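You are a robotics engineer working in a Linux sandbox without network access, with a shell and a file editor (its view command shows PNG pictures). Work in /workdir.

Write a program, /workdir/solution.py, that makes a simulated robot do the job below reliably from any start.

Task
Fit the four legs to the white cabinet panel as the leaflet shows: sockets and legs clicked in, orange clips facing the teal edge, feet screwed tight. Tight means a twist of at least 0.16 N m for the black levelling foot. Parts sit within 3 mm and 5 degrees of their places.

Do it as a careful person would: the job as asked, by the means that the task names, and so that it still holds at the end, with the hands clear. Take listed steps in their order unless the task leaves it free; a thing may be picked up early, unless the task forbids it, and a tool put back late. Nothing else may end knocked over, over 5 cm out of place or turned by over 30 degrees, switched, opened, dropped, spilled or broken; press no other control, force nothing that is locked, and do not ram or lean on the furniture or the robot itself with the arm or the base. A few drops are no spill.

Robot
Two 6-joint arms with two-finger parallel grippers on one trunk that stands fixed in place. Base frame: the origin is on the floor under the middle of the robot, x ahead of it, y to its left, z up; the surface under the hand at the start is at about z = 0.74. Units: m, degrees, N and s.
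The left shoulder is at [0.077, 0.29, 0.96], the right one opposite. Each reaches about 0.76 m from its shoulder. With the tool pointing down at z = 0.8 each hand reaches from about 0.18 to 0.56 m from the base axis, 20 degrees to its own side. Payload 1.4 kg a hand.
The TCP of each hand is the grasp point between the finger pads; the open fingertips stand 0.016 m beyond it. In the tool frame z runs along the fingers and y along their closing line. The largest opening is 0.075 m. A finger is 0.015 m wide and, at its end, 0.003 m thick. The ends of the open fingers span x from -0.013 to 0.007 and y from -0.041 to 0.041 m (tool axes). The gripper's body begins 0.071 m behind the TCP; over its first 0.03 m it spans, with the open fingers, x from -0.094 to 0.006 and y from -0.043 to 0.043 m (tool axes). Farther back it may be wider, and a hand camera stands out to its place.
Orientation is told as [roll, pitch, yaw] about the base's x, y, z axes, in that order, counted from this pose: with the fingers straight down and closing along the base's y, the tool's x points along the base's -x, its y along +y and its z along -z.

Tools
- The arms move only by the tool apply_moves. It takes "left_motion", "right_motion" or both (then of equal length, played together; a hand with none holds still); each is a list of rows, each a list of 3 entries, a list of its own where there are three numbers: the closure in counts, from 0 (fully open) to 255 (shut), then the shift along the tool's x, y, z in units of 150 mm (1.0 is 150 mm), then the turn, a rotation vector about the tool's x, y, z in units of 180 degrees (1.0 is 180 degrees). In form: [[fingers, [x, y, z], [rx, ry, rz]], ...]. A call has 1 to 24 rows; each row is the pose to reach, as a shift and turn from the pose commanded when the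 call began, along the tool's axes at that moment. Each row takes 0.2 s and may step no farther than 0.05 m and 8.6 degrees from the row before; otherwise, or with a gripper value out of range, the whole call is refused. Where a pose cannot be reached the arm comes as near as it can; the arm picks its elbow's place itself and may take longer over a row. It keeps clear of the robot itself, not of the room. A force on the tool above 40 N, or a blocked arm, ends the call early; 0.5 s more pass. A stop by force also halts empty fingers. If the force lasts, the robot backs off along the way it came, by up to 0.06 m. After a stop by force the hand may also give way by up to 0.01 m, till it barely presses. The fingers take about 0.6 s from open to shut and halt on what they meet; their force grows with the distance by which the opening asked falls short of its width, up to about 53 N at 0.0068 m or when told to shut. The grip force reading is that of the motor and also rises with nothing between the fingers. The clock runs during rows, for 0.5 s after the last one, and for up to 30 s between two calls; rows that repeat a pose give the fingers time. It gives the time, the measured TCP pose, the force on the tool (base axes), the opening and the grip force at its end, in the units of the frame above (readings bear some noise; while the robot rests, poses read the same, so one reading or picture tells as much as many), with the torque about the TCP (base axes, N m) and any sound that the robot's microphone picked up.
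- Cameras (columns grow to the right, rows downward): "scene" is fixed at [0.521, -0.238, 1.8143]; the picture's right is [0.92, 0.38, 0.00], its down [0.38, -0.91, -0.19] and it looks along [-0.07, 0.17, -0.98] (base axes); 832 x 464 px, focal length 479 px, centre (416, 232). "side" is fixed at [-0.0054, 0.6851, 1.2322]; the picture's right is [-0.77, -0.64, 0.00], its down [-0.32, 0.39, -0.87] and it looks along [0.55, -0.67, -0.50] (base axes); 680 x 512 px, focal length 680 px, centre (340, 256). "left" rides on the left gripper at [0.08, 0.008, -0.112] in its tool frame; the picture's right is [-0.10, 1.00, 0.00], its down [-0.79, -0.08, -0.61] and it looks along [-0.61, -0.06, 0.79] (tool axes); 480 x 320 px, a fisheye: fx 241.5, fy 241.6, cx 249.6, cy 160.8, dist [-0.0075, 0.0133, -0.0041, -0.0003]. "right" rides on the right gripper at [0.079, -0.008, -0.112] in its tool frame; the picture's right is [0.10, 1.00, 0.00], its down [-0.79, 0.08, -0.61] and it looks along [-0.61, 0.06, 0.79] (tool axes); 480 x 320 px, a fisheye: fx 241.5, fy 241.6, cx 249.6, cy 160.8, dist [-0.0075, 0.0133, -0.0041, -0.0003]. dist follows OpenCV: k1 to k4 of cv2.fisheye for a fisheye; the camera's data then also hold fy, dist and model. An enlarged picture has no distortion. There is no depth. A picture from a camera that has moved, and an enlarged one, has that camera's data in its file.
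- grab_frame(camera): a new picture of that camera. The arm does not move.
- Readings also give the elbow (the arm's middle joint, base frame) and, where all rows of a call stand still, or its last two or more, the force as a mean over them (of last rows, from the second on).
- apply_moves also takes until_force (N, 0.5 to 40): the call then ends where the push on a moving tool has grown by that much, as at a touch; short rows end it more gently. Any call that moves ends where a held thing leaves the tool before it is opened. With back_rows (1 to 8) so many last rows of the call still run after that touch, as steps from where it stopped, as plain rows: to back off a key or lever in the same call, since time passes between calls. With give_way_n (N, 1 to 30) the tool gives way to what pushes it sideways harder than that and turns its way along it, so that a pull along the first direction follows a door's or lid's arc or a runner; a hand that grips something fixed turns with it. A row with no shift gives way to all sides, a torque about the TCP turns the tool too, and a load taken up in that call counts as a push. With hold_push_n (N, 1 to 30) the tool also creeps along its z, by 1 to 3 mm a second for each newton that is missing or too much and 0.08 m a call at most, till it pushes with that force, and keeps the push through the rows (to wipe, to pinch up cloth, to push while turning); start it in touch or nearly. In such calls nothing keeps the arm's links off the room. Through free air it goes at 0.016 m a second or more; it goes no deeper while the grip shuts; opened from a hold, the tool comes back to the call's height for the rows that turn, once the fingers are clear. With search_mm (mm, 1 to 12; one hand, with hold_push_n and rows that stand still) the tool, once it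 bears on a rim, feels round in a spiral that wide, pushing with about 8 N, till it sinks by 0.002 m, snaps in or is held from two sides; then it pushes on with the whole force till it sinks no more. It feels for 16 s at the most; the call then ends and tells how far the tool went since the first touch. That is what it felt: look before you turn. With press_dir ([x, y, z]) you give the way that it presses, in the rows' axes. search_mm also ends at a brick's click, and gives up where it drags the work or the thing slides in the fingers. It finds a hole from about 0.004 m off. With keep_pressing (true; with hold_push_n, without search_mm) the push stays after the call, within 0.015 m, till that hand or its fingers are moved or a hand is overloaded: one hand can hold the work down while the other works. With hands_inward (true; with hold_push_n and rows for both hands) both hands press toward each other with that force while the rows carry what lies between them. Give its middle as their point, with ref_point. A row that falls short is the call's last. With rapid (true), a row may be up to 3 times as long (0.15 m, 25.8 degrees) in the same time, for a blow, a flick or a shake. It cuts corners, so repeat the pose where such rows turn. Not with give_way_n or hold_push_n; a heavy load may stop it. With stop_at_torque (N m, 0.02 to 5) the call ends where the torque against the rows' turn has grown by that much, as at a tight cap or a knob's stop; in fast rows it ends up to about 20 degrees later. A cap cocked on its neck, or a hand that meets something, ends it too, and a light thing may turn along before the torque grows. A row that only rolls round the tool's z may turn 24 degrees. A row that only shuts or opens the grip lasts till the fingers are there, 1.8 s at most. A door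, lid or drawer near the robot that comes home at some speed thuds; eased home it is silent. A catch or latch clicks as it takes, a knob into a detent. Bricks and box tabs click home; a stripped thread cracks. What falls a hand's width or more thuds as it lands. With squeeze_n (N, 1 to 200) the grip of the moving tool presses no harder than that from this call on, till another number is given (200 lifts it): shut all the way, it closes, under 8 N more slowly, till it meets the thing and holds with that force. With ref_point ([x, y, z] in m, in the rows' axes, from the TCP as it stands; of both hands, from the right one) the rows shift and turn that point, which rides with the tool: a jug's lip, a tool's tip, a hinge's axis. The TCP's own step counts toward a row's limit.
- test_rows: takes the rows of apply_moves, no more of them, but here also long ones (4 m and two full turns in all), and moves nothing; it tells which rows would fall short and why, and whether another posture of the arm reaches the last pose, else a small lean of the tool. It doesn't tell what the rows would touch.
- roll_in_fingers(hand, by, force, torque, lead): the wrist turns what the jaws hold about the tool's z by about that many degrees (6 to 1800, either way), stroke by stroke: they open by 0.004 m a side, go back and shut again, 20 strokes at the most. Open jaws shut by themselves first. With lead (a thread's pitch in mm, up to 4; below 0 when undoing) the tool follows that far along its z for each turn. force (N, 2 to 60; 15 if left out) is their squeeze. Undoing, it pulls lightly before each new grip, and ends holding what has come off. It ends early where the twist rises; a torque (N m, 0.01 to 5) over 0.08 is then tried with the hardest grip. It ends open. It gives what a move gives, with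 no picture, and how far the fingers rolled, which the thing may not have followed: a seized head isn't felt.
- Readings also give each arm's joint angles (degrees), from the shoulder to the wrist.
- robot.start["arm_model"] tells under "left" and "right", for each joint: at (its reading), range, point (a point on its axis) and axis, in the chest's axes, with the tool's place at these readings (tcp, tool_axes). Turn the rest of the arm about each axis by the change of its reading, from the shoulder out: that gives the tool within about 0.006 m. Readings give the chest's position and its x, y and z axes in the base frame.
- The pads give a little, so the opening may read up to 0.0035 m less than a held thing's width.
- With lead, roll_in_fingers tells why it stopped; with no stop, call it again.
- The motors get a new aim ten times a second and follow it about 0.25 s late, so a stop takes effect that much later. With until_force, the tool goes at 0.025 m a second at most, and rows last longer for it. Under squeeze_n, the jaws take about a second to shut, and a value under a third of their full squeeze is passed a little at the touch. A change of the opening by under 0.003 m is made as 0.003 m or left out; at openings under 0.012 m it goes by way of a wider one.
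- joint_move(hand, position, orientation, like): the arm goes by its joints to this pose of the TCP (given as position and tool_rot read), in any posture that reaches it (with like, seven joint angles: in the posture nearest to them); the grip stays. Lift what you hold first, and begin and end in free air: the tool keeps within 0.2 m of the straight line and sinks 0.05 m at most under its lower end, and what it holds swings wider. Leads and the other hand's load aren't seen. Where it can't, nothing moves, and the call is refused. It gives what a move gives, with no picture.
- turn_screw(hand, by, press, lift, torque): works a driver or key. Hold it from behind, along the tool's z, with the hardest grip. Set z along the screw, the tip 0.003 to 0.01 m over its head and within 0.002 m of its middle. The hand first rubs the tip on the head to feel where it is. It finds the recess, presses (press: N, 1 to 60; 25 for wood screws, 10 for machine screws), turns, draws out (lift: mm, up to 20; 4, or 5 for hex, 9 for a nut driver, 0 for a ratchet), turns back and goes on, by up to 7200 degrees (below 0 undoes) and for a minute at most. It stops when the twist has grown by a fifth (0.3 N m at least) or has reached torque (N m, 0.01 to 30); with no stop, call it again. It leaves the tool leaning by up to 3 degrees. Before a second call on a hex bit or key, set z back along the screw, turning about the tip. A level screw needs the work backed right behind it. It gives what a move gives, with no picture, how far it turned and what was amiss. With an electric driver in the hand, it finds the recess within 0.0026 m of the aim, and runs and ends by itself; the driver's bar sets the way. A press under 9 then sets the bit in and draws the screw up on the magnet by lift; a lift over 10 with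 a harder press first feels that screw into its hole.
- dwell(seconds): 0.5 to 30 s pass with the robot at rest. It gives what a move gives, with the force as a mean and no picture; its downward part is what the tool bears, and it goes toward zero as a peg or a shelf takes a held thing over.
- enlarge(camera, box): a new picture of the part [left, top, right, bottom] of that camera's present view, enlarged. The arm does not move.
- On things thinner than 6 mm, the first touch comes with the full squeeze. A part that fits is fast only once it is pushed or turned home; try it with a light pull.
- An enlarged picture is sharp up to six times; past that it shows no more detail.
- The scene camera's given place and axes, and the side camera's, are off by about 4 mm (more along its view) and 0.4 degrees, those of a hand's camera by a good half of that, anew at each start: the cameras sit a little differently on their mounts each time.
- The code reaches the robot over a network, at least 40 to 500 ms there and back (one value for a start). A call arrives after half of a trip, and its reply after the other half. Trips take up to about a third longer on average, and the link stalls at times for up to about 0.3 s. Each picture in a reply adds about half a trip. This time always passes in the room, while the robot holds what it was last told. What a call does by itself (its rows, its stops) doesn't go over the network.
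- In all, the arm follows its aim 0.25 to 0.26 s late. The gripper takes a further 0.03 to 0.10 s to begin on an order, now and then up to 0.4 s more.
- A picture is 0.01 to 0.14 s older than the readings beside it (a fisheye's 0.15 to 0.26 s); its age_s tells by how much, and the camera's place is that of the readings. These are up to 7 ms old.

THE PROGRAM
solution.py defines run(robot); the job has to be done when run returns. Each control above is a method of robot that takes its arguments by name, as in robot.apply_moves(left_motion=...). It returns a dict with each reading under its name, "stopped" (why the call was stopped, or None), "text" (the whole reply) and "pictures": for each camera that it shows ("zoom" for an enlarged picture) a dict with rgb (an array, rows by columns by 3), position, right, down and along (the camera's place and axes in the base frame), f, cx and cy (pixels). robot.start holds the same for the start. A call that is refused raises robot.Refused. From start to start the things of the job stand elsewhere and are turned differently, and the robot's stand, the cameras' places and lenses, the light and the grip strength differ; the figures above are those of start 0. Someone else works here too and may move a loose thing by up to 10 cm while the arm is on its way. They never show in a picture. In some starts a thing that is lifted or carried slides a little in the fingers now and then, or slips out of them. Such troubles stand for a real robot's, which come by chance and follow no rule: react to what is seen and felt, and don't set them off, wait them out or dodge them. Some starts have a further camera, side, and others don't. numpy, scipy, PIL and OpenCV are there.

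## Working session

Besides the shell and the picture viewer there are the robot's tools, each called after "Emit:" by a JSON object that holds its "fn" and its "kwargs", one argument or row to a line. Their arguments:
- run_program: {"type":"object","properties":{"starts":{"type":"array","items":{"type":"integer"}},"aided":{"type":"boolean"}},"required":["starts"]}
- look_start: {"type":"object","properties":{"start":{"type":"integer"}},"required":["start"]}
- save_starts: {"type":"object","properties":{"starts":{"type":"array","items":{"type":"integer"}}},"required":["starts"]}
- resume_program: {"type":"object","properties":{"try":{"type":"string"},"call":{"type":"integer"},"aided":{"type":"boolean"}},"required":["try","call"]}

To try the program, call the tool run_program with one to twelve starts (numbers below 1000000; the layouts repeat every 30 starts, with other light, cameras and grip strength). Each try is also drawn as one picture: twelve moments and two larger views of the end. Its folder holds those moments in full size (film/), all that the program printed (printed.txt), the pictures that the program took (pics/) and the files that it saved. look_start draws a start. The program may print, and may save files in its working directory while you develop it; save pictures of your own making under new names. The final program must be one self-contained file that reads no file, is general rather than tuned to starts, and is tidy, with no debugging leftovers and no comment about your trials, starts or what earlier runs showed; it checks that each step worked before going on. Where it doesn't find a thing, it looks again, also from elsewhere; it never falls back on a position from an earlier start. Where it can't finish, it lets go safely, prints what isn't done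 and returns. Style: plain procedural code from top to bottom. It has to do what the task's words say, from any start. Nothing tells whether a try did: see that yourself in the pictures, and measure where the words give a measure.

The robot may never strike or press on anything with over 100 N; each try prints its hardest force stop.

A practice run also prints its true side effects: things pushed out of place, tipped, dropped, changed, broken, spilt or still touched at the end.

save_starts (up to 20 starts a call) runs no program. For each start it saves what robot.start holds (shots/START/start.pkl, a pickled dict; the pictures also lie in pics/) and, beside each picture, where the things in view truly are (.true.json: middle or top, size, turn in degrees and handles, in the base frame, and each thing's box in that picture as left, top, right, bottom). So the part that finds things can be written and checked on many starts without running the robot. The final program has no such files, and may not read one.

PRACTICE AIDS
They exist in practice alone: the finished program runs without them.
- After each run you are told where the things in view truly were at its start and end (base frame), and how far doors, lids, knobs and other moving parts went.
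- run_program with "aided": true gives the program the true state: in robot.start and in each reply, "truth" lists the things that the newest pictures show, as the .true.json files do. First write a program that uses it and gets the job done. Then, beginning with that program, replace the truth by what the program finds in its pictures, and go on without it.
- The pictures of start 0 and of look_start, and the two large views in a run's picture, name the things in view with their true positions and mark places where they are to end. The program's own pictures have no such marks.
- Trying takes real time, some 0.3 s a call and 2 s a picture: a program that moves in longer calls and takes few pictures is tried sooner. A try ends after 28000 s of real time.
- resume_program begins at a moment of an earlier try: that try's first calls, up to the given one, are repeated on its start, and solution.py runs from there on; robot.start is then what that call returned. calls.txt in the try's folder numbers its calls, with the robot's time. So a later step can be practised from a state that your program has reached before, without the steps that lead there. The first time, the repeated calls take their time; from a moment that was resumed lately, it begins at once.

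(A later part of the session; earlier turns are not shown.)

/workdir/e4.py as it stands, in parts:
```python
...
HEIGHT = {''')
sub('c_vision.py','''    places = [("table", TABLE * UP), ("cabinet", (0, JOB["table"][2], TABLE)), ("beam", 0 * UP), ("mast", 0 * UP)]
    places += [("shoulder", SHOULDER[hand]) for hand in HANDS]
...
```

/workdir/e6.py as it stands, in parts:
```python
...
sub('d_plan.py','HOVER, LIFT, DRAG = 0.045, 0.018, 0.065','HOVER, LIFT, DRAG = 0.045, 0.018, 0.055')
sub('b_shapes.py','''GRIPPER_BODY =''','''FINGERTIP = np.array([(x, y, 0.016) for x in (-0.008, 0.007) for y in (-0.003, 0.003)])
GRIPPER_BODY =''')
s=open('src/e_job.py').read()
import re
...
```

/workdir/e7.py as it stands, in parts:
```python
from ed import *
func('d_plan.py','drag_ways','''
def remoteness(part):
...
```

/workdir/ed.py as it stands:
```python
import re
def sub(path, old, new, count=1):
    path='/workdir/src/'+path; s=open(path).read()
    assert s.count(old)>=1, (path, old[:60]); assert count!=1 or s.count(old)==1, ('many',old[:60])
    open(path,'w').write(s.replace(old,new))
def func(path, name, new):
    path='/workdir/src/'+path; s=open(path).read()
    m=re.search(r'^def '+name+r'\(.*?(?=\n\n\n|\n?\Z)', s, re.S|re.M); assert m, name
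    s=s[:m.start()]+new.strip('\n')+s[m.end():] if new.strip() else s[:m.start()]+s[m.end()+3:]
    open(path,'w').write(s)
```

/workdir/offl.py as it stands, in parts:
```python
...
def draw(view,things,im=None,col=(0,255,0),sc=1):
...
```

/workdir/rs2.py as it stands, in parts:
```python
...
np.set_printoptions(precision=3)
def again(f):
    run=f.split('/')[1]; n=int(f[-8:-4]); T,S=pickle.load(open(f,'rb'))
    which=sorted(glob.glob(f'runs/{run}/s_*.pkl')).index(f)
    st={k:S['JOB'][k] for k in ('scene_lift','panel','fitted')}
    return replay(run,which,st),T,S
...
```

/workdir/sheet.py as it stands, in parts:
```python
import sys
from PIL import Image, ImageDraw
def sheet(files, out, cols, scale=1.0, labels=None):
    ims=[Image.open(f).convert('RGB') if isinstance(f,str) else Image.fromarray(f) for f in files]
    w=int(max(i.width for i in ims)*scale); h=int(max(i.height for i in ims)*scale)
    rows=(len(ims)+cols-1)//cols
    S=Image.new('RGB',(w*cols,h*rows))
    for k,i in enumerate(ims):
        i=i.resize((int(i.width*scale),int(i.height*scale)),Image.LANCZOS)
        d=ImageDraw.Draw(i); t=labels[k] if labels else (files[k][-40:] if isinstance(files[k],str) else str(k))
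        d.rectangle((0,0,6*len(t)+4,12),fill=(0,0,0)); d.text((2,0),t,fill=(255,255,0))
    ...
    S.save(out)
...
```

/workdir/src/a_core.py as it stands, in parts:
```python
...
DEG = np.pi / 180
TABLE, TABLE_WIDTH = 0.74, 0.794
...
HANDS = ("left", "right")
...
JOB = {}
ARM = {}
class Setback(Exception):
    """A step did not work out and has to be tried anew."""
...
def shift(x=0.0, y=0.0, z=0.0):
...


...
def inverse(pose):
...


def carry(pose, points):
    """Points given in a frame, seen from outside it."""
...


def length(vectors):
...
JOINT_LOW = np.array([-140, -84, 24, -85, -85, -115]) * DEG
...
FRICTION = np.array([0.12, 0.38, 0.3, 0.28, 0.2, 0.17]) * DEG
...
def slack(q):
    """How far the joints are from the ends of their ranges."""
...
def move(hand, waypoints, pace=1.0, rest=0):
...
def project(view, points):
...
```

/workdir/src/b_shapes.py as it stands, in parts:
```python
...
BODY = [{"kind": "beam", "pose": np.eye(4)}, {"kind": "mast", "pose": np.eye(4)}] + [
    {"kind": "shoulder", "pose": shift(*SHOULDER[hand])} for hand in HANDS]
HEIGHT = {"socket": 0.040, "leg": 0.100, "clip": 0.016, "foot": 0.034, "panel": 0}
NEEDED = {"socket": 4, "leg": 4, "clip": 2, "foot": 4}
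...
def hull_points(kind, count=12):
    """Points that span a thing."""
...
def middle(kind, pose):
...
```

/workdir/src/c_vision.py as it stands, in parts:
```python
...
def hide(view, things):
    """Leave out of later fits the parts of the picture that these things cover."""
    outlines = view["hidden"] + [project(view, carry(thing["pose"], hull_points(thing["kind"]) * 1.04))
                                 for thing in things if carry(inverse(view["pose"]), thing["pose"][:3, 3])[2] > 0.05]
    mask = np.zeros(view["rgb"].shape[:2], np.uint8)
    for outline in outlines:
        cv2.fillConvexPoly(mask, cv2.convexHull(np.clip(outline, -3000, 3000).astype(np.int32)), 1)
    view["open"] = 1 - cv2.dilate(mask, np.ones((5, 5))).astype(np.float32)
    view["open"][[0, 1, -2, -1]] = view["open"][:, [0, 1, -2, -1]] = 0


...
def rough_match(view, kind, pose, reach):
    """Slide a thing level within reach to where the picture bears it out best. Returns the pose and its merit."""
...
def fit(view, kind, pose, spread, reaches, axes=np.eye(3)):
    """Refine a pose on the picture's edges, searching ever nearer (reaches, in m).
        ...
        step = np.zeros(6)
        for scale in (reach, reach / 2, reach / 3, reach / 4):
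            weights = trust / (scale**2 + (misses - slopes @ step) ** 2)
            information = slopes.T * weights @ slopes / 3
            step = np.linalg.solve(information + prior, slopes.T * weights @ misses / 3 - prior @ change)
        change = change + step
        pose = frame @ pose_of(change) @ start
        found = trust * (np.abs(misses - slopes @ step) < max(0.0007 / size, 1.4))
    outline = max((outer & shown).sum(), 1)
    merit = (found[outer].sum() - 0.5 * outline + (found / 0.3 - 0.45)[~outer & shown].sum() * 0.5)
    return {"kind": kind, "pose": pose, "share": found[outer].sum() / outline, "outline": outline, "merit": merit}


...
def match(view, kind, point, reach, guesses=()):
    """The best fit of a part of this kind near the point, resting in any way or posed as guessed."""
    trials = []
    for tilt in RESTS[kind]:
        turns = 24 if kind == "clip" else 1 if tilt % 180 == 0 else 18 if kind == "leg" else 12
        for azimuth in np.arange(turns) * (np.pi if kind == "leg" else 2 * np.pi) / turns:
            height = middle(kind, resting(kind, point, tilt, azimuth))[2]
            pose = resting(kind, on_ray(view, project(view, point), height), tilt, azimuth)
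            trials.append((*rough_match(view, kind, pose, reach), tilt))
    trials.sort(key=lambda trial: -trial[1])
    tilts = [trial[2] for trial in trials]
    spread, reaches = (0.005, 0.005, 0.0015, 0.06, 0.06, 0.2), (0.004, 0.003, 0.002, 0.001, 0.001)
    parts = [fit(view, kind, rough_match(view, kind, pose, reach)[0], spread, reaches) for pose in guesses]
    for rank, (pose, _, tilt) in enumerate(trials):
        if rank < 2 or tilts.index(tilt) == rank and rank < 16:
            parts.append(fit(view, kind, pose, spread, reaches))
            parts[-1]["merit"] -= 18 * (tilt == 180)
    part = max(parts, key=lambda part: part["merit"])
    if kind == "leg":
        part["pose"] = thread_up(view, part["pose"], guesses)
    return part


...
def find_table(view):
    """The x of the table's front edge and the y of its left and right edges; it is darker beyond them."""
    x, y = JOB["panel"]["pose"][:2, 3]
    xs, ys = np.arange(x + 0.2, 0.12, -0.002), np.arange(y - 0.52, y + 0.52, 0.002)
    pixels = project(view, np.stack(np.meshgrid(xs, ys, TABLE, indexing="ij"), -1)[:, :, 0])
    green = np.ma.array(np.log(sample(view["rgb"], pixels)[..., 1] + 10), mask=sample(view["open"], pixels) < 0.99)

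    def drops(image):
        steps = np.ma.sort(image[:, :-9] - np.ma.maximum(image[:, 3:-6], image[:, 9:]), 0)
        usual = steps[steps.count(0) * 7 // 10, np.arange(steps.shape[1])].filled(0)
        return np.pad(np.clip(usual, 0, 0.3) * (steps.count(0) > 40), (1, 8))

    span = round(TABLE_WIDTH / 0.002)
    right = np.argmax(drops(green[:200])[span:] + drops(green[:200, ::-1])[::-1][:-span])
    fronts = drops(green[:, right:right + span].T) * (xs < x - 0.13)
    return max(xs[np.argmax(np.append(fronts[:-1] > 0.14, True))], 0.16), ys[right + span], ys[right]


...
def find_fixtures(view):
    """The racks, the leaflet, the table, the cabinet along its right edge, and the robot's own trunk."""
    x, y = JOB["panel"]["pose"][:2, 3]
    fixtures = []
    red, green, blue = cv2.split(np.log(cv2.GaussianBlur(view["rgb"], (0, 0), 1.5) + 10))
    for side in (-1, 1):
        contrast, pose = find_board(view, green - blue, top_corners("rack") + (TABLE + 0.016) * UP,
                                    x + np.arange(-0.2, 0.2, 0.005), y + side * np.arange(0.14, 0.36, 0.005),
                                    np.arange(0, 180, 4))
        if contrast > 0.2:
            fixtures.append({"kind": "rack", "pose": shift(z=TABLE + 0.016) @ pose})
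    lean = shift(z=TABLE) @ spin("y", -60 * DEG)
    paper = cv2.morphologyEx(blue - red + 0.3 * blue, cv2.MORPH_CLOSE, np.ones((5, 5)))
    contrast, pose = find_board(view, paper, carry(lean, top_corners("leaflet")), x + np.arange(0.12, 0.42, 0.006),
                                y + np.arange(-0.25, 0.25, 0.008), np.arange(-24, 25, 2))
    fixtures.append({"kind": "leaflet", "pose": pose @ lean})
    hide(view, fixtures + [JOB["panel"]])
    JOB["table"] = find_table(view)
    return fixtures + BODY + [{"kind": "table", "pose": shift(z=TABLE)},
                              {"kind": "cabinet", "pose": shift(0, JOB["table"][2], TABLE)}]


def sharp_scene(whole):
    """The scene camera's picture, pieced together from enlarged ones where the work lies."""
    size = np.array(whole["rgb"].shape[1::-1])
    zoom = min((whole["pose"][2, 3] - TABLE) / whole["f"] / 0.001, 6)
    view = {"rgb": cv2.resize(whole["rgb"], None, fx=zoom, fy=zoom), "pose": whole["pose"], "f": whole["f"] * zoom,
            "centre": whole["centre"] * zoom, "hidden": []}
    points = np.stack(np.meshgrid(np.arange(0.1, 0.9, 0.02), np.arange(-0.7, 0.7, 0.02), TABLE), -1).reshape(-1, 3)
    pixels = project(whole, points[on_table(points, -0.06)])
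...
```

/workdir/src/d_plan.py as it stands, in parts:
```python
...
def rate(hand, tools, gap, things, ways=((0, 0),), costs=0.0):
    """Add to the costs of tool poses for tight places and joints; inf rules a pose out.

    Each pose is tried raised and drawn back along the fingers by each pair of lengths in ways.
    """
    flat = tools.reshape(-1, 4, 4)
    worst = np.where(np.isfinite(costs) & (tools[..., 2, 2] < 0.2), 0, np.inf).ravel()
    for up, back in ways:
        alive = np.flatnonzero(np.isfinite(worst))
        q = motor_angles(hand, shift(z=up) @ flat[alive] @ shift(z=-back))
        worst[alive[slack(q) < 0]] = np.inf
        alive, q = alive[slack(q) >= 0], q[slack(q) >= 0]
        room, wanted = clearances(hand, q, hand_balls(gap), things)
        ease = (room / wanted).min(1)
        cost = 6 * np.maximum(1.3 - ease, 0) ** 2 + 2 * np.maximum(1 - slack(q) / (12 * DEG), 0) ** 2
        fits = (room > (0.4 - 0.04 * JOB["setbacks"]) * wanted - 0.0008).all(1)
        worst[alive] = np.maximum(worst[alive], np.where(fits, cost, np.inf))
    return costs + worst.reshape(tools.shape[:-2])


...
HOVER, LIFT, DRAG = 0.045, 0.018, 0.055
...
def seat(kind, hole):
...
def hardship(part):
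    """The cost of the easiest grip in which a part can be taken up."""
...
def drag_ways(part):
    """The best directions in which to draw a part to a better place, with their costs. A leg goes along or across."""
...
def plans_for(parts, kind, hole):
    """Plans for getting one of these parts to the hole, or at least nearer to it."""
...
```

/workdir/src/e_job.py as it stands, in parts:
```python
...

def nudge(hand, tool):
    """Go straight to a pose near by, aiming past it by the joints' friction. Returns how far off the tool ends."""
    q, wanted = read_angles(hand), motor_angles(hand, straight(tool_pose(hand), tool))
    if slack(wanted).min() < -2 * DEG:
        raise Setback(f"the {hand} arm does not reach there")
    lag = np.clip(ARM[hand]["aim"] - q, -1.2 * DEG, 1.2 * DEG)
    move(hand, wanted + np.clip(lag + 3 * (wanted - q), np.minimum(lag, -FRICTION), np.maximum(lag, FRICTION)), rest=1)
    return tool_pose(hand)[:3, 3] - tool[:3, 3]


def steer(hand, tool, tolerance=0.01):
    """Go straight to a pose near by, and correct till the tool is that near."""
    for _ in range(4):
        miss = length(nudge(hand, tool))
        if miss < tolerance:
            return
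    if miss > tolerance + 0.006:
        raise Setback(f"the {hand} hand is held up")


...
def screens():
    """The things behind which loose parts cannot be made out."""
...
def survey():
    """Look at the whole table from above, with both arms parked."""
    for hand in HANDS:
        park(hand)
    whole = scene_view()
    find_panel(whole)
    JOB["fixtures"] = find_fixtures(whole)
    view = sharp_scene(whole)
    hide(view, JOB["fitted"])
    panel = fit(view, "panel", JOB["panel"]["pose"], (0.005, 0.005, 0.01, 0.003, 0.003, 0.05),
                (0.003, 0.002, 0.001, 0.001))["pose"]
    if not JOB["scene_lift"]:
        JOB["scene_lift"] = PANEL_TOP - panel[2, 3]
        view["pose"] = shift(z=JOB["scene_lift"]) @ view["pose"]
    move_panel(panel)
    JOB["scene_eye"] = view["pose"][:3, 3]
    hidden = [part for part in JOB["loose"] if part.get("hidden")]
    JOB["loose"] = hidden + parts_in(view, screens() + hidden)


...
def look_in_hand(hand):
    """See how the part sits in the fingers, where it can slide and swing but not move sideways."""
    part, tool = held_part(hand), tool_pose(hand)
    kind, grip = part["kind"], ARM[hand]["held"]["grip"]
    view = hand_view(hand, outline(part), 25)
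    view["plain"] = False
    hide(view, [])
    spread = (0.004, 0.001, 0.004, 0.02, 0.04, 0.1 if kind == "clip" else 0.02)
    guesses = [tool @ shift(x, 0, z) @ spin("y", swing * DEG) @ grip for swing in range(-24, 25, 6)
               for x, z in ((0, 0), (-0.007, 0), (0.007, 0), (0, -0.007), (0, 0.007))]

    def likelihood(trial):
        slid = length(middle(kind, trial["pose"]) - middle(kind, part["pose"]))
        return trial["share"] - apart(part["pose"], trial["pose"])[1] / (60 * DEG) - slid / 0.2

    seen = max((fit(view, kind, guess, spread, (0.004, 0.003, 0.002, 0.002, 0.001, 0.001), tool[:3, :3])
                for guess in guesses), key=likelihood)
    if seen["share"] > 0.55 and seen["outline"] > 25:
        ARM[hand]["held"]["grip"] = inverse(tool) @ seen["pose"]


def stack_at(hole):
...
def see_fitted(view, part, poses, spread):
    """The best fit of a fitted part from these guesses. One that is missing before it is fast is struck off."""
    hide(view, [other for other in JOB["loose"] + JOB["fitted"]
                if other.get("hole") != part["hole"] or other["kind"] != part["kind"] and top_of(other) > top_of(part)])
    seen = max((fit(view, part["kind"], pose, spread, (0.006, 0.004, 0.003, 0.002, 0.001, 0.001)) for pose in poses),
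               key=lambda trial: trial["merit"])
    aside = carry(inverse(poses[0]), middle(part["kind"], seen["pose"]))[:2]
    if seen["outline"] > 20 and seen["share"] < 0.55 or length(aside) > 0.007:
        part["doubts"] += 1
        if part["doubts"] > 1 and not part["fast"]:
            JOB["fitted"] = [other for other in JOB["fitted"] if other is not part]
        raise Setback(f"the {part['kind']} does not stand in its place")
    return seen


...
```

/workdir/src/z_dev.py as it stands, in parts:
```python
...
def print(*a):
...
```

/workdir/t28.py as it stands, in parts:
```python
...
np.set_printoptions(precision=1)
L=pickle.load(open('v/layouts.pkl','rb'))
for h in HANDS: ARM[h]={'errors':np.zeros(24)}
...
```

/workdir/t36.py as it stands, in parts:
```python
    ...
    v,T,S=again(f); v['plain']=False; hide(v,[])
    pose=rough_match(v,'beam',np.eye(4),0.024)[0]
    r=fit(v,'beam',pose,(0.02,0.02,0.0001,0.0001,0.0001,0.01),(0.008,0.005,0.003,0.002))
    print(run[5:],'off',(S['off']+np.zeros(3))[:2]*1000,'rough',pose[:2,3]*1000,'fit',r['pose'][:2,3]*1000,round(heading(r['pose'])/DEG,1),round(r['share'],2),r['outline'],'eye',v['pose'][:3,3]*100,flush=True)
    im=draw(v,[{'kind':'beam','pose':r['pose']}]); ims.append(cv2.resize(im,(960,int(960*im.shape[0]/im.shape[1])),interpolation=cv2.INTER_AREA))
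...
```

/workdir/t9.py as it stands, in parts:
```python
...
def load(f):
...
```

View /workdir/v/a.jpg

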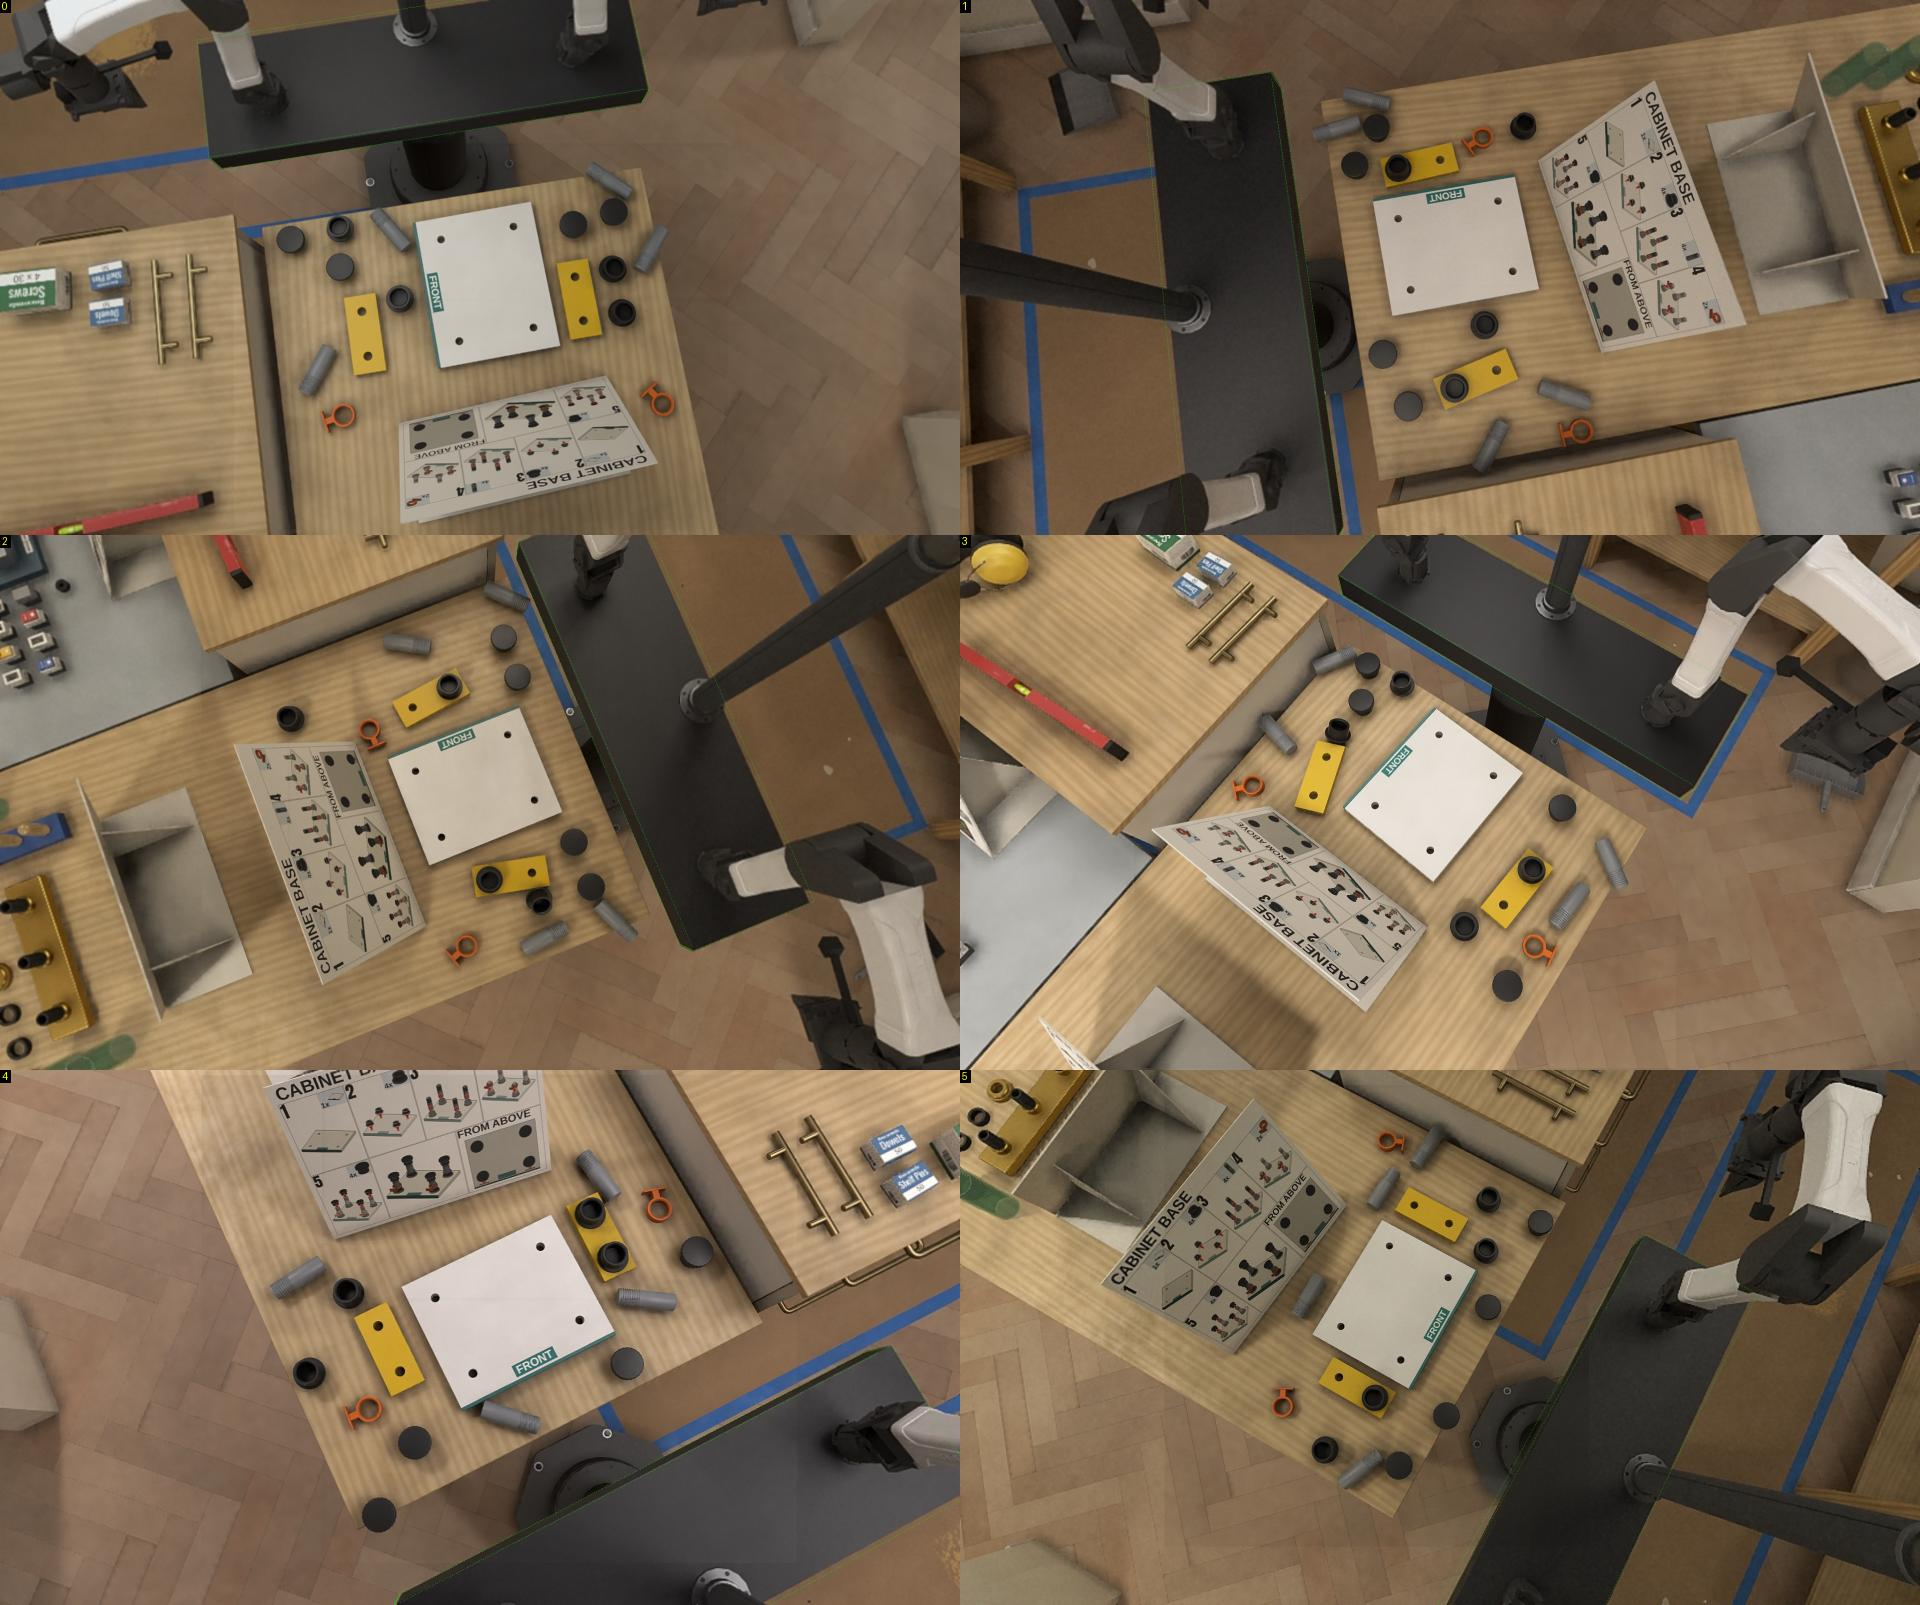

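```bash
cd /workdir && sed -i "s/    pose=rough_match(v,'beam',np.eye(4),0.024)\[0\]/    pose=np.eye(4)/; s/(0.02,0.02,0.0001,0.0001,0.0001,0.01),(0.008,0.005,0.003,0.002)/(0.008,0.008,0.0001,0.0001,0.0001,0.004),(0.016,0.012,0.008,0.005,0.003)/; s/'rough',pose\[:2,3\]\*1000,//; s/,'eye',v\['pose'\]\[:3,3\]\*100//" t36.py && python t36.py
```

```text
033_start61 off [5.2 8. ] fit [ 5.2 11. ] -0.1 0.57 1040
033_start62 off [-0.1  0.9] fit [-0.8  1.3] 0.1 0.54 1174
033_start63 off [2.1 0.9] fit [ 7.3 -4.8] 0.5 0.65 788
033_start64 off [-7.  2.] fit [-8.8  7.3] 0.0 0.75 417
033_start65 off [ 4.7 -5.1] fit [ 4.  -4.8] 0.1 0.47 1174
033_start66 off [ -1.3 -12.6] fit [-3.  -9.5] 0.0 0.67 750
033_start67 off [-6.9 11.5] fit [-6.9 12. ] 0.0 0.59 1033
033_start69 off [4.3 0.4] fit [5.  5.1] 0.8 0.46 793
034_start60 off [8.  3.2] fit [9.8 2.9] 0.0 0.56 916
034_start68 off [-4.4 -2.1] fit [-6.5  1.4] -0.2 0.69 668
034_start91 off [2.4 2.4] fit [ 0.1 11. ] -0.1 0.64 749
034_start95 off [ 4.7 -4.8] fit [1.1 6. ] 0.5 0.45 986
034_start96 off [-3.6 -3. ] fit [-4.5 -0.9] 0.0 0.62 935
034_start97 off [ 6.4 -2.4] fit [ 6.2 -1.8] -0.2 0.63 1009
037_start125 off [-0.8  9.2] fit [4.2 6. ] 0.2 0.42 1051
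037_start127 off [-15.8   5.4] fit [-14.8   3. ] 0.3 0.58 1012
037_start74 off [ 4.8 -7.4] fit [ 4.6 -7.8] 0.1 0.59 972
037_start77 off [-8.9  7.8] fit [-2.   3.6] 0.3 0.51 1008
037_start81 off [-0.8 -1.7] fit [-1.4 -4.4] -0.0 0.58 1013
037_start85 off [-5.5  0.1] fit [-1.6  2.6] -0.4 0.52 1028
037_start86 off [-1.5 -6.3] fit [ 0.9 -3.4] 0.7 0.62 756
037_start98 off [ 5.5 -0.5] fit [4.3 4. ] 0.1 0.53 891
```

```bash
cd /workdir && cp -r src src_037 && python - <<'E'
from ed import *
# A: gentle nudges, more patient steering
sub('e_job.py','''def nudge(hand, tool):''','''def eased(start, waypoints):
    """The same way in joint space, in small steps that begin and end gently, so that the soft arm does not swing."""
    points = np.vstack([start, waypoints])
    along = np.append(0, np.cumsum(np.abs(np.diff(points, axis=0)).max(1) + 1e-9))
    count = max(int(along[-1] / (1.8 * DEG)) + 1, len(waypoints), 4)
    stops = along[-1] * (1 - np.cos(np.linspace(0, np.pi, count + 1)[1:])) / 2
    return np.stack([np.interp(stops, along, angles) for angles in points.T], 1)


def nudge(hand, tool):''')
sub('e_job.py','''    move(hand, wanted + np.clip(lag + 3 * (wanted - q), np.minimum(lag, -FRICTION), np.maximum(lag, FRICTION)), rest=1)
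''','''    lead = np.clip(lag + 3 * (wanted - q), np.minimum(lag, -FRICTION), np.maximum(lag, FRICTION))
    move(hand, eased(ARM[hand]["aim"], wanted + lead), rest=1)
''')
func('e_job.py','steer','''
def steer(hand, tool, tolerance=0.01):
    """Go straight to a pose near by, and correct till the tool is that near, or in the end almost."""
    for allowance in (0, 0, 0, 0.001, 0.002, 0.003, 0.005, 0.006):
        if length(nudge(hand, tool)) < tolerance + allowance:
            return
    raise Setback(f"the {hand} hand is held up")
''')
# B: second pass in the hand
sub('e_job.py','''    if seen["share"] > 0.55 and seen["outline"] > 25:
        ARM[hand]["held"]["grip"] = inverse(tool) @ seen["pose"]
''','''    if seen["share"] > 0.55 and seen["outline"] > 25:
        seen = fit(view, kind, seen["pose"], spread * (1, 1, 1, 1, 2.5, 1), (0.002, 0.001, 0.001), tool[:3, :3])
        ARM[hand]["held"]["grip"] = inverse(tool) @ seen["pose"]
''')
sub('e_job.py','''    spread = (0.004, 0.001, 0.004, 0.02, 0.04, 0.1 if kind == "clip" else 0.02)
''','''    spread = np.array([0.004, 0.001, 0.004, 0.02, 0.04, 0.1 if kind == "clip" else 0.02])
''')
# C: the guess as it is, too
sub('c_vision.py','''    parts = [fit(view, kind, rough_match(view, kind, pose, reach)[0], spread, reaches) for pose in guesses]
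''','''    parts = [fit(view, kind, rough_match(view, kind, pose, share * reach)[0], spread, reaches)
             for pose in guesses for share in (0, 0.3, 1)]
''')
# D
sub('e_job.py','''    if seen["outline"] > 20 and seen["share"] < 0.55 or length(aside) > 0.007:''','''    if seen["outline"] > (45 if part["fast"] else 20) and seen["share"] < 0.55 or length(aside) > 0.007:''')
# E: the beam as the scene camera sees it
sub('b_shapes.py','''"foot": 0.034, "panel": 0}''','''"foot": 0.034, "panel": 0, "beam": 0.872}''')
sub('c_vision.py','''    outlines = view["hidden"] + [project(view, carry(thing["pose"], hull_points(thing["kind"]) * 1.04))
                                 for thing in things if carry(inverse(view["pose"]), thing["pose"][:3, 3])[2] > 0.05]
    mask = np.zeros(view["rgb"].shape[:2], np.uint8)
    for outline in outlines:
        cv2.fillConvexPoly(mask, cv2.convexHull(np.clip(outline, -3000, 3000).astype(np.int32)), 1)
''','''    covered = [project(view, 1.04 * points - 0.04 * points.mean(0)) for points in map(outline, things)
               if carry(inverse(view["pose"]), points.mean(0))[2] > 0.05]
    mask = np.zeros(view["rgb"].shape[:2], np.uint8)
    for pixels in view["hidden"] + covered:
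        cv2.fillConvexPoly(mask, cv2.convexHull(np.clip(pixels, -3000, 3000).astype(np.int32)), 1)
''')
sub('c_vision.py','''    outline = max((outer & shown).sum(), 1)
    merit = (found[outer].sum() - 0.5 * outline + (found / 0.3 - 0.45)[~outer & shown].sum() * 0.5)
    return {"kind": kind, "pose": pose, "share": found[outer].sum() / outline, "outline": outline, "merit": merit}
''','''    count = max((outer & shown).sum(), 1)
    merit = found[outer].sum() - 0.5 * count + (found / 0.3 - 0.45)[~outer & shown].sum() * 0.5
    return {"kind": kind, "pose": pose, "share": found[outer].sum() / count, "outline": count, "merit": merit}
''')
sub('c_vision.py','''    hide(view, fixtures + [JOB["panel"]])
    JOB["table"] = find_table(view)
    return fixtures + BODY + [{"kind": "table", "pose": shift(z=TABLE)},
                              {"kind": "cabinet", "pose": shift(0, JOB["table"][2], TABLE)}]
''','''    hide(view, fixtures + [JOB["panel"]])
    JOB["table"] = find_table(view)
    return fixtures + [{"kind": "table", "pose": shift(z=TABLE)},
                       {"kind": "cabinet", "pose": shift(0, JOB["table"][2], TABLE)}]


def find_trunk(view):
    """The robot's own trunk as the scene camera has it, which is off by as much as all else that it sees."""
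    hide(view, [])
    beam = fit(dict(view, plain=False), "beam", np.eye(4), (0.008, 0.008, 1e-4, 1e-4, 1e-4, 0.004),
               (0.016, 0.012, 0.008, 0.005, 0.003))
    return [dict(thing, pose=beam["pose"] @ thing["pose"]) for thing in BODY]
''')
sub('c_vision.py','''    """The racks, the leaflet, the table, the cabinet along its right edge, and the robot's own trunk."""''','''    """The racks, the leaflet, the table and the cabinet along its right edge."""''')
sub('e_job.py','''    JOB["scene_eye"] = view["pose"][:3, 3]
''','''    JOB["fixtures"] += find_trunk(view)
    JOB["scene_eye"] = view["pose"][:3, 3]
''')
# H: an almost straight elbow steers badly
sub('d_plan.py','''        cost = 6 * np.maximum(1.3 - ease, 0) ** 2 + 2 * np.maximum(1 - slack(q) / (12 * DEG), 0) ** 2
''','''        cost = 6 * np.maximum(1.3 - ease, 0) ** 2 + 2 * np.maximum(1 - slack(q) / (12 * DEG), 0) ** 2
        cost += 3 * np.maximum(1 - (q[:, 2] - JOINT_LOW[2]) / (30 * DEG), 0) ** 2
''')
sub('d_plan.py','''    """Add to the costs of tool poses for tight places and joints; inf rules a pose out.''','''    """Add to the costs of tool poses for tight places, tight joints and a straight elbow; inf rules a pose out.''')
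E
sed -i 's/^def again(f):/def again(f):/' rs2.py; (time python rs2.py 'runs/037_start127/s_0[01]*.pkl,runs/03[347]*/s_00[0-6]*.pkl') 2>&1 | cut -c1-250
```

```text
033_start62/s_0009.pkl  ridges 0.07 0.01
033_start64/s_0007.pkl  ridges 0.11 0.02
033_start65/s_0006.pkl  ridges 0.14 0.03
033_start66/s_0007.pkl  FALSE clip[0.49  0.342 0.747] sh 0.99 fill 0.00 FALSE clip[ 0.482 -0.33   0.747] sh 1.00 fill 0.00 FALSE foot[0.228 0.339 0.757] sh 1.00 fill 0.00 FALSE foot[0.219 0.166 0.758] sh 1.00 fill 0.00 FALSE foot[ 0.227 -0.216  0.757
033_start67/s_0007.pkl  FALSE clip[ 0.498 -0.315  0.747] sh 0.99 fill 0.00 FALSE clip[0.438 0.304 0.748] sh 1.00 fill 0.00 FALSE socket[ 0.604 -0.289  0.761] sh 1.00 fill 0.00 FALSE foot[ 0.302 -0.352  0.756] sh 1.00 fill 0.00 FALSE foot[0.252 0.196 
034_start60/s_0007.pkl  FALSE socket[0.436 0.195 0.777] sh 1.00 fill 0.00 MISSED black leg socket [0.421, 0.191, 0.764] 0
034_start91/s_0007.pkl  ridges 0.16 0.05 ridges 0.12 0.03
034_start91/s_0058.pkl  ridges 0.16 0.04 ridges 0.12 0.03
034_start96/s_0064.pkl  ridges 0.10 0.02
034_start97/s_0009.pkl  ridges 0.08 0.03
037_start127/s_0007.pkl  FALSE clip[ 0.49  -0.321  0.748] sh 1.00 fill 0.00 FALSE clip[0.429 0.298 0.748] sh 1.00 fill 0.00 FALSE socket[ 0.596 -0.295  0.761] sh 1.00 fill 0.00 FALSE foot[ 0.294 -0.359  0.756] sh 1.00 fill 0.00 FALSE foot[0.242 0.19 
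037_start127/s_0007.pkl  FALSE clip[ 0.49  -0.321  0.748] sh 1.00 fill 0.00 FALSE clip[0.429 0.298 0.748] sh 1.00 fill 0.00 FALSE socket[ 0.596 -0.295  0.761] sh 1.00 fill 0.00 FALSE foot[ 0.294 -0.359  0.756] sh 1.00 fill 0.00 FALSE foot[0.242 0.19 
037_start127/s_0075.pkl  MISSED grey cabinet leg [0.178, 0.095, 0.756] 90
037_start127/s_0105.pkl  MISSED grey cabinet leg [0.178, 0.095, 0.756] 90
037_start127/s_0135.pkl  MISSED grey cabinet leg [0.178, 0.095, 0.756] 90
037_start127/s_0166.pkl  MISSED grey cabinet leg [0.178, 0.095, 0.756] 90
037_start74/s_0064.pkl  ridges 0.06 0.01
037_start77/s_0009.pkl  FALSE clip[ 0.625 -0.347  0.747] sh 1.00 fill 0.00 FALSE clip[0.551 0.28  0.747] sh 1.00 fill 0.00 FALSE foot[ 0.271 -0.133  0.757] sh 1.00 fill 0.00 FALSE socket[ 0.478 -0.113  0.761] sh 1.00 fill 0.00 FALSE socket[ 0.397 -0.
037_start85/s_0063.pkl  FALSE foot[ 0.425 -0.239  0.764] sh 0.75 fill 0.00 MISSED black leg socket [0.434, -0.24, 0.76] 29
19 of 39
[(0, 'clip', np.float64(0.96)), (0, 'clip', np.float64(0.96)), (0, 'clip', np.float64(0.97)), (0, 'clip', np.float64(0.97)), (0, 'clip', np.float64(0.98)), (0, 'clip', np.float64(0.98)), (0, 'clip', np.float64(0.98)), (0, 'clip', np.float64(0.98)), (

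real	5m2.304s
user	4m57.893s
sys	0m5.685s
```

```bash
cd /workdir && python rs2.py 'runs/037_start127/s_0075.pkl' show | cut -c1-150 | head -30; cat > t37.py <<'E'
import offl
from offl import *
from rs2 import again
from PIL import Image
v,T,S=again('runs/037_start127/s_0075.pkl')
p=project(v,np.array([0.163,0.1,0.756])).astype(int); im=draw(v,JOB['loose']); hide(v,screens()); im[v['open']<0.5,2]=160
Image.fromarray(im[p[1]-120:p[1]+120,p[0]-160:p[0]+160]).resize((960,720)).save('v/a.png')
r=match(v,'leg',np.array([0.163,0.1,0.756]),0.034); print(middle('leg',r['pose']),r['share'],r['outline'],JOB['table'])
E
python t37.py
```

```text
037_start127/s_0075.pkl  MISSED grey cabinet leg [0.178, 0.095, 0.756] 90
   clip [ 0.49  -0.321  0.748] 2 1.0 171 87 0 True
   clip [0.429 0.298 0.748] 3 1.0 188 108 0 True
   socket [ 0.596 -0.295  0.761] 1 1.0 104 82 0 True
   foot [ 0.595 -0.295  0.756] 5 1.0 112 56 0 False
   leg [ 0.595 -0.306  0.79 ] 178 0.49 59 0 0 False
   socket [ 0.293 -0.359  0.761] 178 1.0 102 25 0 False
   foot [ 0.294 -0.359  0.756] 1 1.0 103 53 0 True
   leg [ 0.31  -0.367  0.79 ] 175 0.41 147 -16 0 False
   socket [0.24  0.192 0.762] 30 0.76 99 17 0 False
   foot [0.242 0.19  0.757] 1 1.0 107 61 0 True
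   leg [0.267 0.173 0.79 ] 5 0.31 151 -30 0 False
   socket [0.21  0.281 0.762] 31 0.71 109 16 0 False
   foot [0.212 0.279 0.757] 0 1.0 107 61 0 True
   leg [0.239 0.259 0.79 ] 2 0.29 154 -35 0 False
   socket [ 0.26  -0.279  0.76 ] 28 0.95 111 60 0 True
   foot [ 0.257 -0.281  0.764] 78 0.7 125 28 0 False
   leg [ 0.263 -0.288  0.79 ] 178 0.44 151 -5 0 False
   socket [0.565 0.305 0.76 ] 2 1.0 100 70 0 True
   foot [0.565 0.302 0.756] 8 0.84 104 34 0 False
   leg [0.568 0.29  0.79 ] 176 0.52 153 7 0 False
   socket [0.415 0.19  0.764] 2 1.0 98 69 0 True
   foot [0.416 0.19  0.772] 172 0.89 104 35 0 False
   leg [0.424 0.175 0.806] 173 0.55 150 10 0 False
   socket [ 0.168 -0.245  0.761] 27 0.94 78 35 0 False
   foot [ 0.169 -0.244  0.757] 2 1.0 82 45 0 True
   leg [ 0.191 -0.24   0.79 ] 175 0.35 150 -25 0 False
   socket [ 0.492 -0.177  0.766] 103 0.46 121 0 0 False
   foot [ 0.502 -0.183  0.765] 76 0.51 115 -1 0 False
   leg [ 0.497 -0.205  0.756] 87 0.74 145 37 0 True
[0.16  0.102 0.755] 0.9302506632865615 157 (0.16, np.float64(0.3727246854769891), np.float64(-0.4212753145230116))
```

View /workdir/v/a.png

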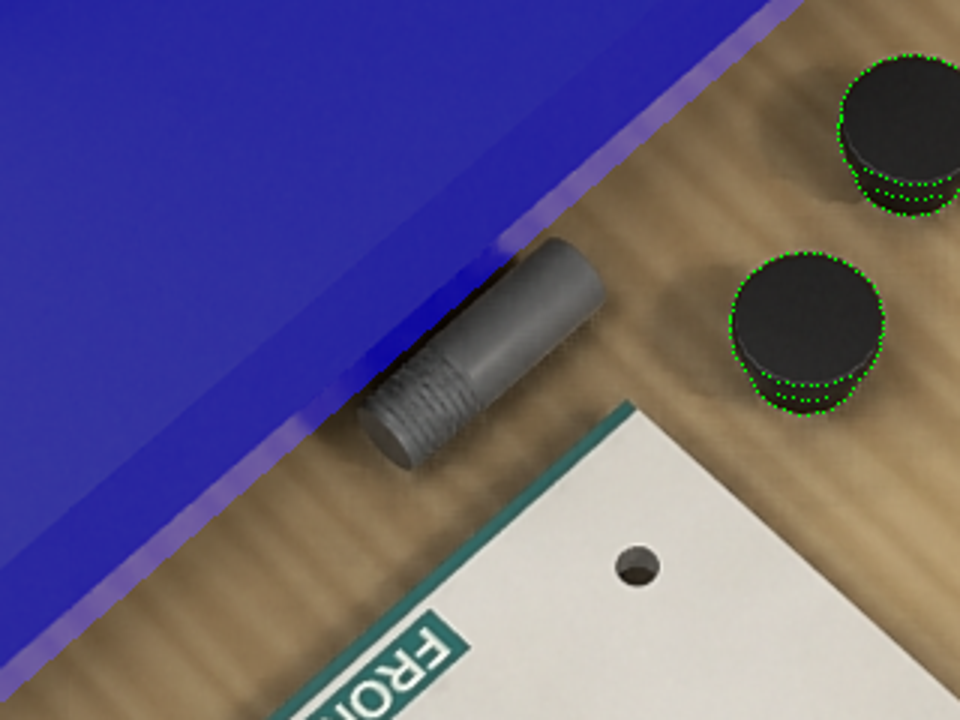

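```bash
cd /workdir && python - <<'E'
from ed import *
sub('c_vision.py','''    return max(xs[np.argmax(np.append(fronts[:-1] > 0.14, True))], 0.16), ys[right + span], ys[right]''','''    return xs[np.argmax(np.append(fronts[:-1] > 0.14, True))], ys[right + span], ys[right]''')
E
python rs2.py 'runs/037_start127/s_0075.pkl' | cut -c1-150 | head -2
cat > t26.py <<'E'
from offl import *
np.set_printoptions(precision=3)
L=pickle.load(open('v/layouts.pkl','rb'))
for h in HANDS: ARM[h]={'errors':np.zeros(24)}
order=['socket','leg','clip','foot']
for k in range(int(sys.argv[1]),int(sys.argv[2])):
    JOB.update(L[k],chance=np.random.default_rng(0),setbacks=0,misses=[],fitted=[]); allp=list(JOB['loose']); msg=''
    for p in allp:
        i=order.index(p['kind']); c=[]
        for upto in (i+1,i,0):
            JOB['fitted']=[{'kind':kd,'pose':seat(kd,h),'hole':h} for kd in order[:upto] for h in range(4) if kd!='clip' or h>1]
            JOB['loose']=[o for o in allp if order.index(o['kind'])>=upto or o is p]
            c.append(hardship(p))
            if c[0]<3: break
        if len(c)>1: msg+=f"  {p['kind']}{middle(p['kind'],p['pose'])[:2]} {c[2]:.1f}/{c[1]:.1f}/{c[0]:.1f}"
    print(k,msg,flush=True)
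E
(python t26.py 0 15 > o1.txt & python t26.py 15 30 > o2.txt; wait); cat o1.txt o2.txt
```

```text
0 of 1
[(0, 'clip', np.float64(1.0)), (0, 'clip', np.float64(1.0)), (0, 'foot', np.float64(1.0)), (0, 'foot', np.float64(1.0)), (0, 'foot', np.float64(1.0)),
0   clip[0.755 0.217] 5.0/3.9/3.9
1   clip[ 0.746 -0.185] inf/inf/inf
2 
3 
4 
5   foot[ 0.777 -0.383] 8.2/7.5/7.5
6 
7   leg[0.178 0.095] 7.8/7.8/inf  leg[ 0.195 -0.357] 3.2/3.2/3.2
8   leg[ 0.674 -0.432] 4.0/4.0/4.0  leg[ 0.71  -0.297] 4.4/4.4/4.4  leg[0.727 0.001] inf/inf/inf  clip[ 0.764 -0.406] inf/inf/inf
9 
10   leg[ 0.694 -0.266] 3.3/3.3/3.3
11 
12 
13 
14   clip[0.767 0.36 ] inf/inf/inf
15 
16 
17   clip[ 0.634 -0.355] inf/inf/inf
18   leg[0.655 0.287] 2.3/2.3/3.9
19 
20 
21   leg[ 0.203 -0.38 ] 9.8/9.8/9.8
22 
23 
24   clip[ 0.597 -0.273] 3.6/3.6/3.6
25   leg[ 0.294 -0.361] 9.6/9.6/9.6
26   leg[0.723 0.377] 10.2/10.2/10.2
27 
28 
29 
```

```bash
cd /workdir && cat > t38.py <<'E'
from offl import *
np.set_printoptions(precision=3)
for bare in (0,1):
  for f in ('s_0201','s_0226'):
    T,S=pickle.load(open(f'runs/037_start98/{f}.pkl','rb')); JOB.update(S['JOB'],readings=S['readings']); ARM.update(S['ARM'])
    if bare: JOB['fitted']=[]
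    part=min(JOB['loose'],key=lambda p:length(middle(p['kind'],p['pose'])-(0.73,0.03,0.756)))
    print('bare',bare,f,middle('leg',part['pose']),part['pose'][:3,2])
    for turn in range(4):
        print('   ways',[(round(c,1),w[:2].round(1)) for c,w in drag_ways(part)],'hardship',hardship(part))
        plans=plans_for([part],'leg',0)
        if not plans: print('   none'); break
        p=min(plans,key=lambda p:p['cost'])
        print('  ',p['hand'],f"{p['cost']:.1f}",middle('leg',part['pose'])[:2],f"drag {p['way'][:2]} tilt {np.arccos(-p['tool'][2,2])/DEG:.0f}" if 'way' in p else f"stage {p['spot']['pose'][:2,3]}" if 'spot' in p else '',flush=True)
        if 'way' not in p: break
        part['pose']=shift(*DRAG*p['way'])@part['pose']
E
time python t38.py
```

```text
bare 0 s_0201 [0.733 0.001 0.755] [-0.027  1.    -0.009]
   ways [(np.float64(20.6), array([-0.,  1.])), (np.float64(20.8), array([ 0., -1.])), (np.float64(24.0), array([-1., -0.]))] hardship inf
   right 21.8 [0.733 0.001] drag [-0.027  1.   ] tilt 60
   ways [(np.float64(16.2), array([-1., -0.])), (np.float64(19.6), array([-0.,  1.]))] hardship inf
   right 28.7 [0.732 0.056] drag [-0.027  1.   ] tilt 63
   ways [(np.float64(13.7), array([-1., -0.])), (np.float64(18.7), array([-0.,  1.]))] hardship inf
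   left 23.3 [0.73  0.111] drag [-0.027  1.   ] tilt 50
   ways [(np.float64(11.0), array([-1., -0.])), (np.float64(18.1), array([-0.,  1.]))] hardship inf
   left 20.1 [0.729 0.166] drag [-0.027  1.   ] tilt 47
bare 0 s_0226 [0.738 0.058 0.756] [0.116 0.993 0.011]
   ways [(np.float64(15.1), array([-1. ,  0.1])), (np.float64(20.3), array([0.1, 1. ]))] hardship inf
   right 29.6 [0.738 0.058] drag [0.116 0.993] tilt 63
   ways [(np.float64(12.4), array([-1. ,  0.1])), (np.float64(19.9), array([0.1, 1. ]))] hardship inf
   left 24.2 [0.744 0.112] drag [0.116 0.993] tilt 50
   ways [(np.float64(10.6), array([-1. ,  0.1])), (np.float64(19.8), array([0.1, 1. ]))] hardship inf
   left 20.8 [0.75  0.167] drag [0.116 0.993] tilt 55
   ways [(np.float64(9.1), array([-1. ,  0.1]))] hardship inf
   none
bare 1 s_0201 [0.733 0.001 0.755] [-0.027  1.    -0.009]
   ways [(np.float64(20.6), array([-0.,  1.])), (np.float64(20.8), array([ 0., -1.])), (np.float64(24.0), array([-1., -0.]))] hardship inf
   right 21.5 [0.733 0.001] drag [-0.027  1.   ] tilt 52
   ways [(np.float64(16.2), array([-1., -0.])), (np.float64(19.6), array([-0.,  1.]))] hardship inf
   right 22.5 [0.732 0.056] drag [-0.027  1.   ] tilt 63
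   ways [(np.float64(13.7), array([-1., -0.])), (np.float64(18.7), array([-0.,  1.]))] hardship inf
   left 20.5 [0.73  0.111] drag [-0.027  1.   ] tilt 52
   ways [(np.float64(11.0), array([-1., -0.])), (np.float64(18.1), array([-0.,  1.]))] hardship inf
   left 19.8 [0.729 0.166] drag [-0.027  1.   ] tilt 48
bare 1 s_0226 [0.738 0.058 0.756] [0.116 0.993 0.011]
   ways [(np.float64(15.1), array([-1. ,  0.1])), (np.float64(20.3), array([0.1, 1. ]))] hardship inf
   left 22.4 [0.738 0.058] drag [0.116 0.993] tilt 61
   ways [(np.float64(12.4), array([-1. ,  0.1])), (np.float64(19.9), array([0.1, 1. ]))] hardship inf
   left 21.2 [0.744 0.112] drag [0.116 0.993] tilt 52
   ways [(np.float64(10.6), array([-1. ,  0.1])), (np.float64(19.8), array([0.1, 1. ]))] hardship inf
   left 20.9 [0.75  0.167] drag [0.116 0.993] tilt 53
   ways [(np.float64(9.1), array([-1. ,  0.1]))] hardship inf
   none
real	0m23.326s
user	0m25.021s
sys	0m0.588s
```

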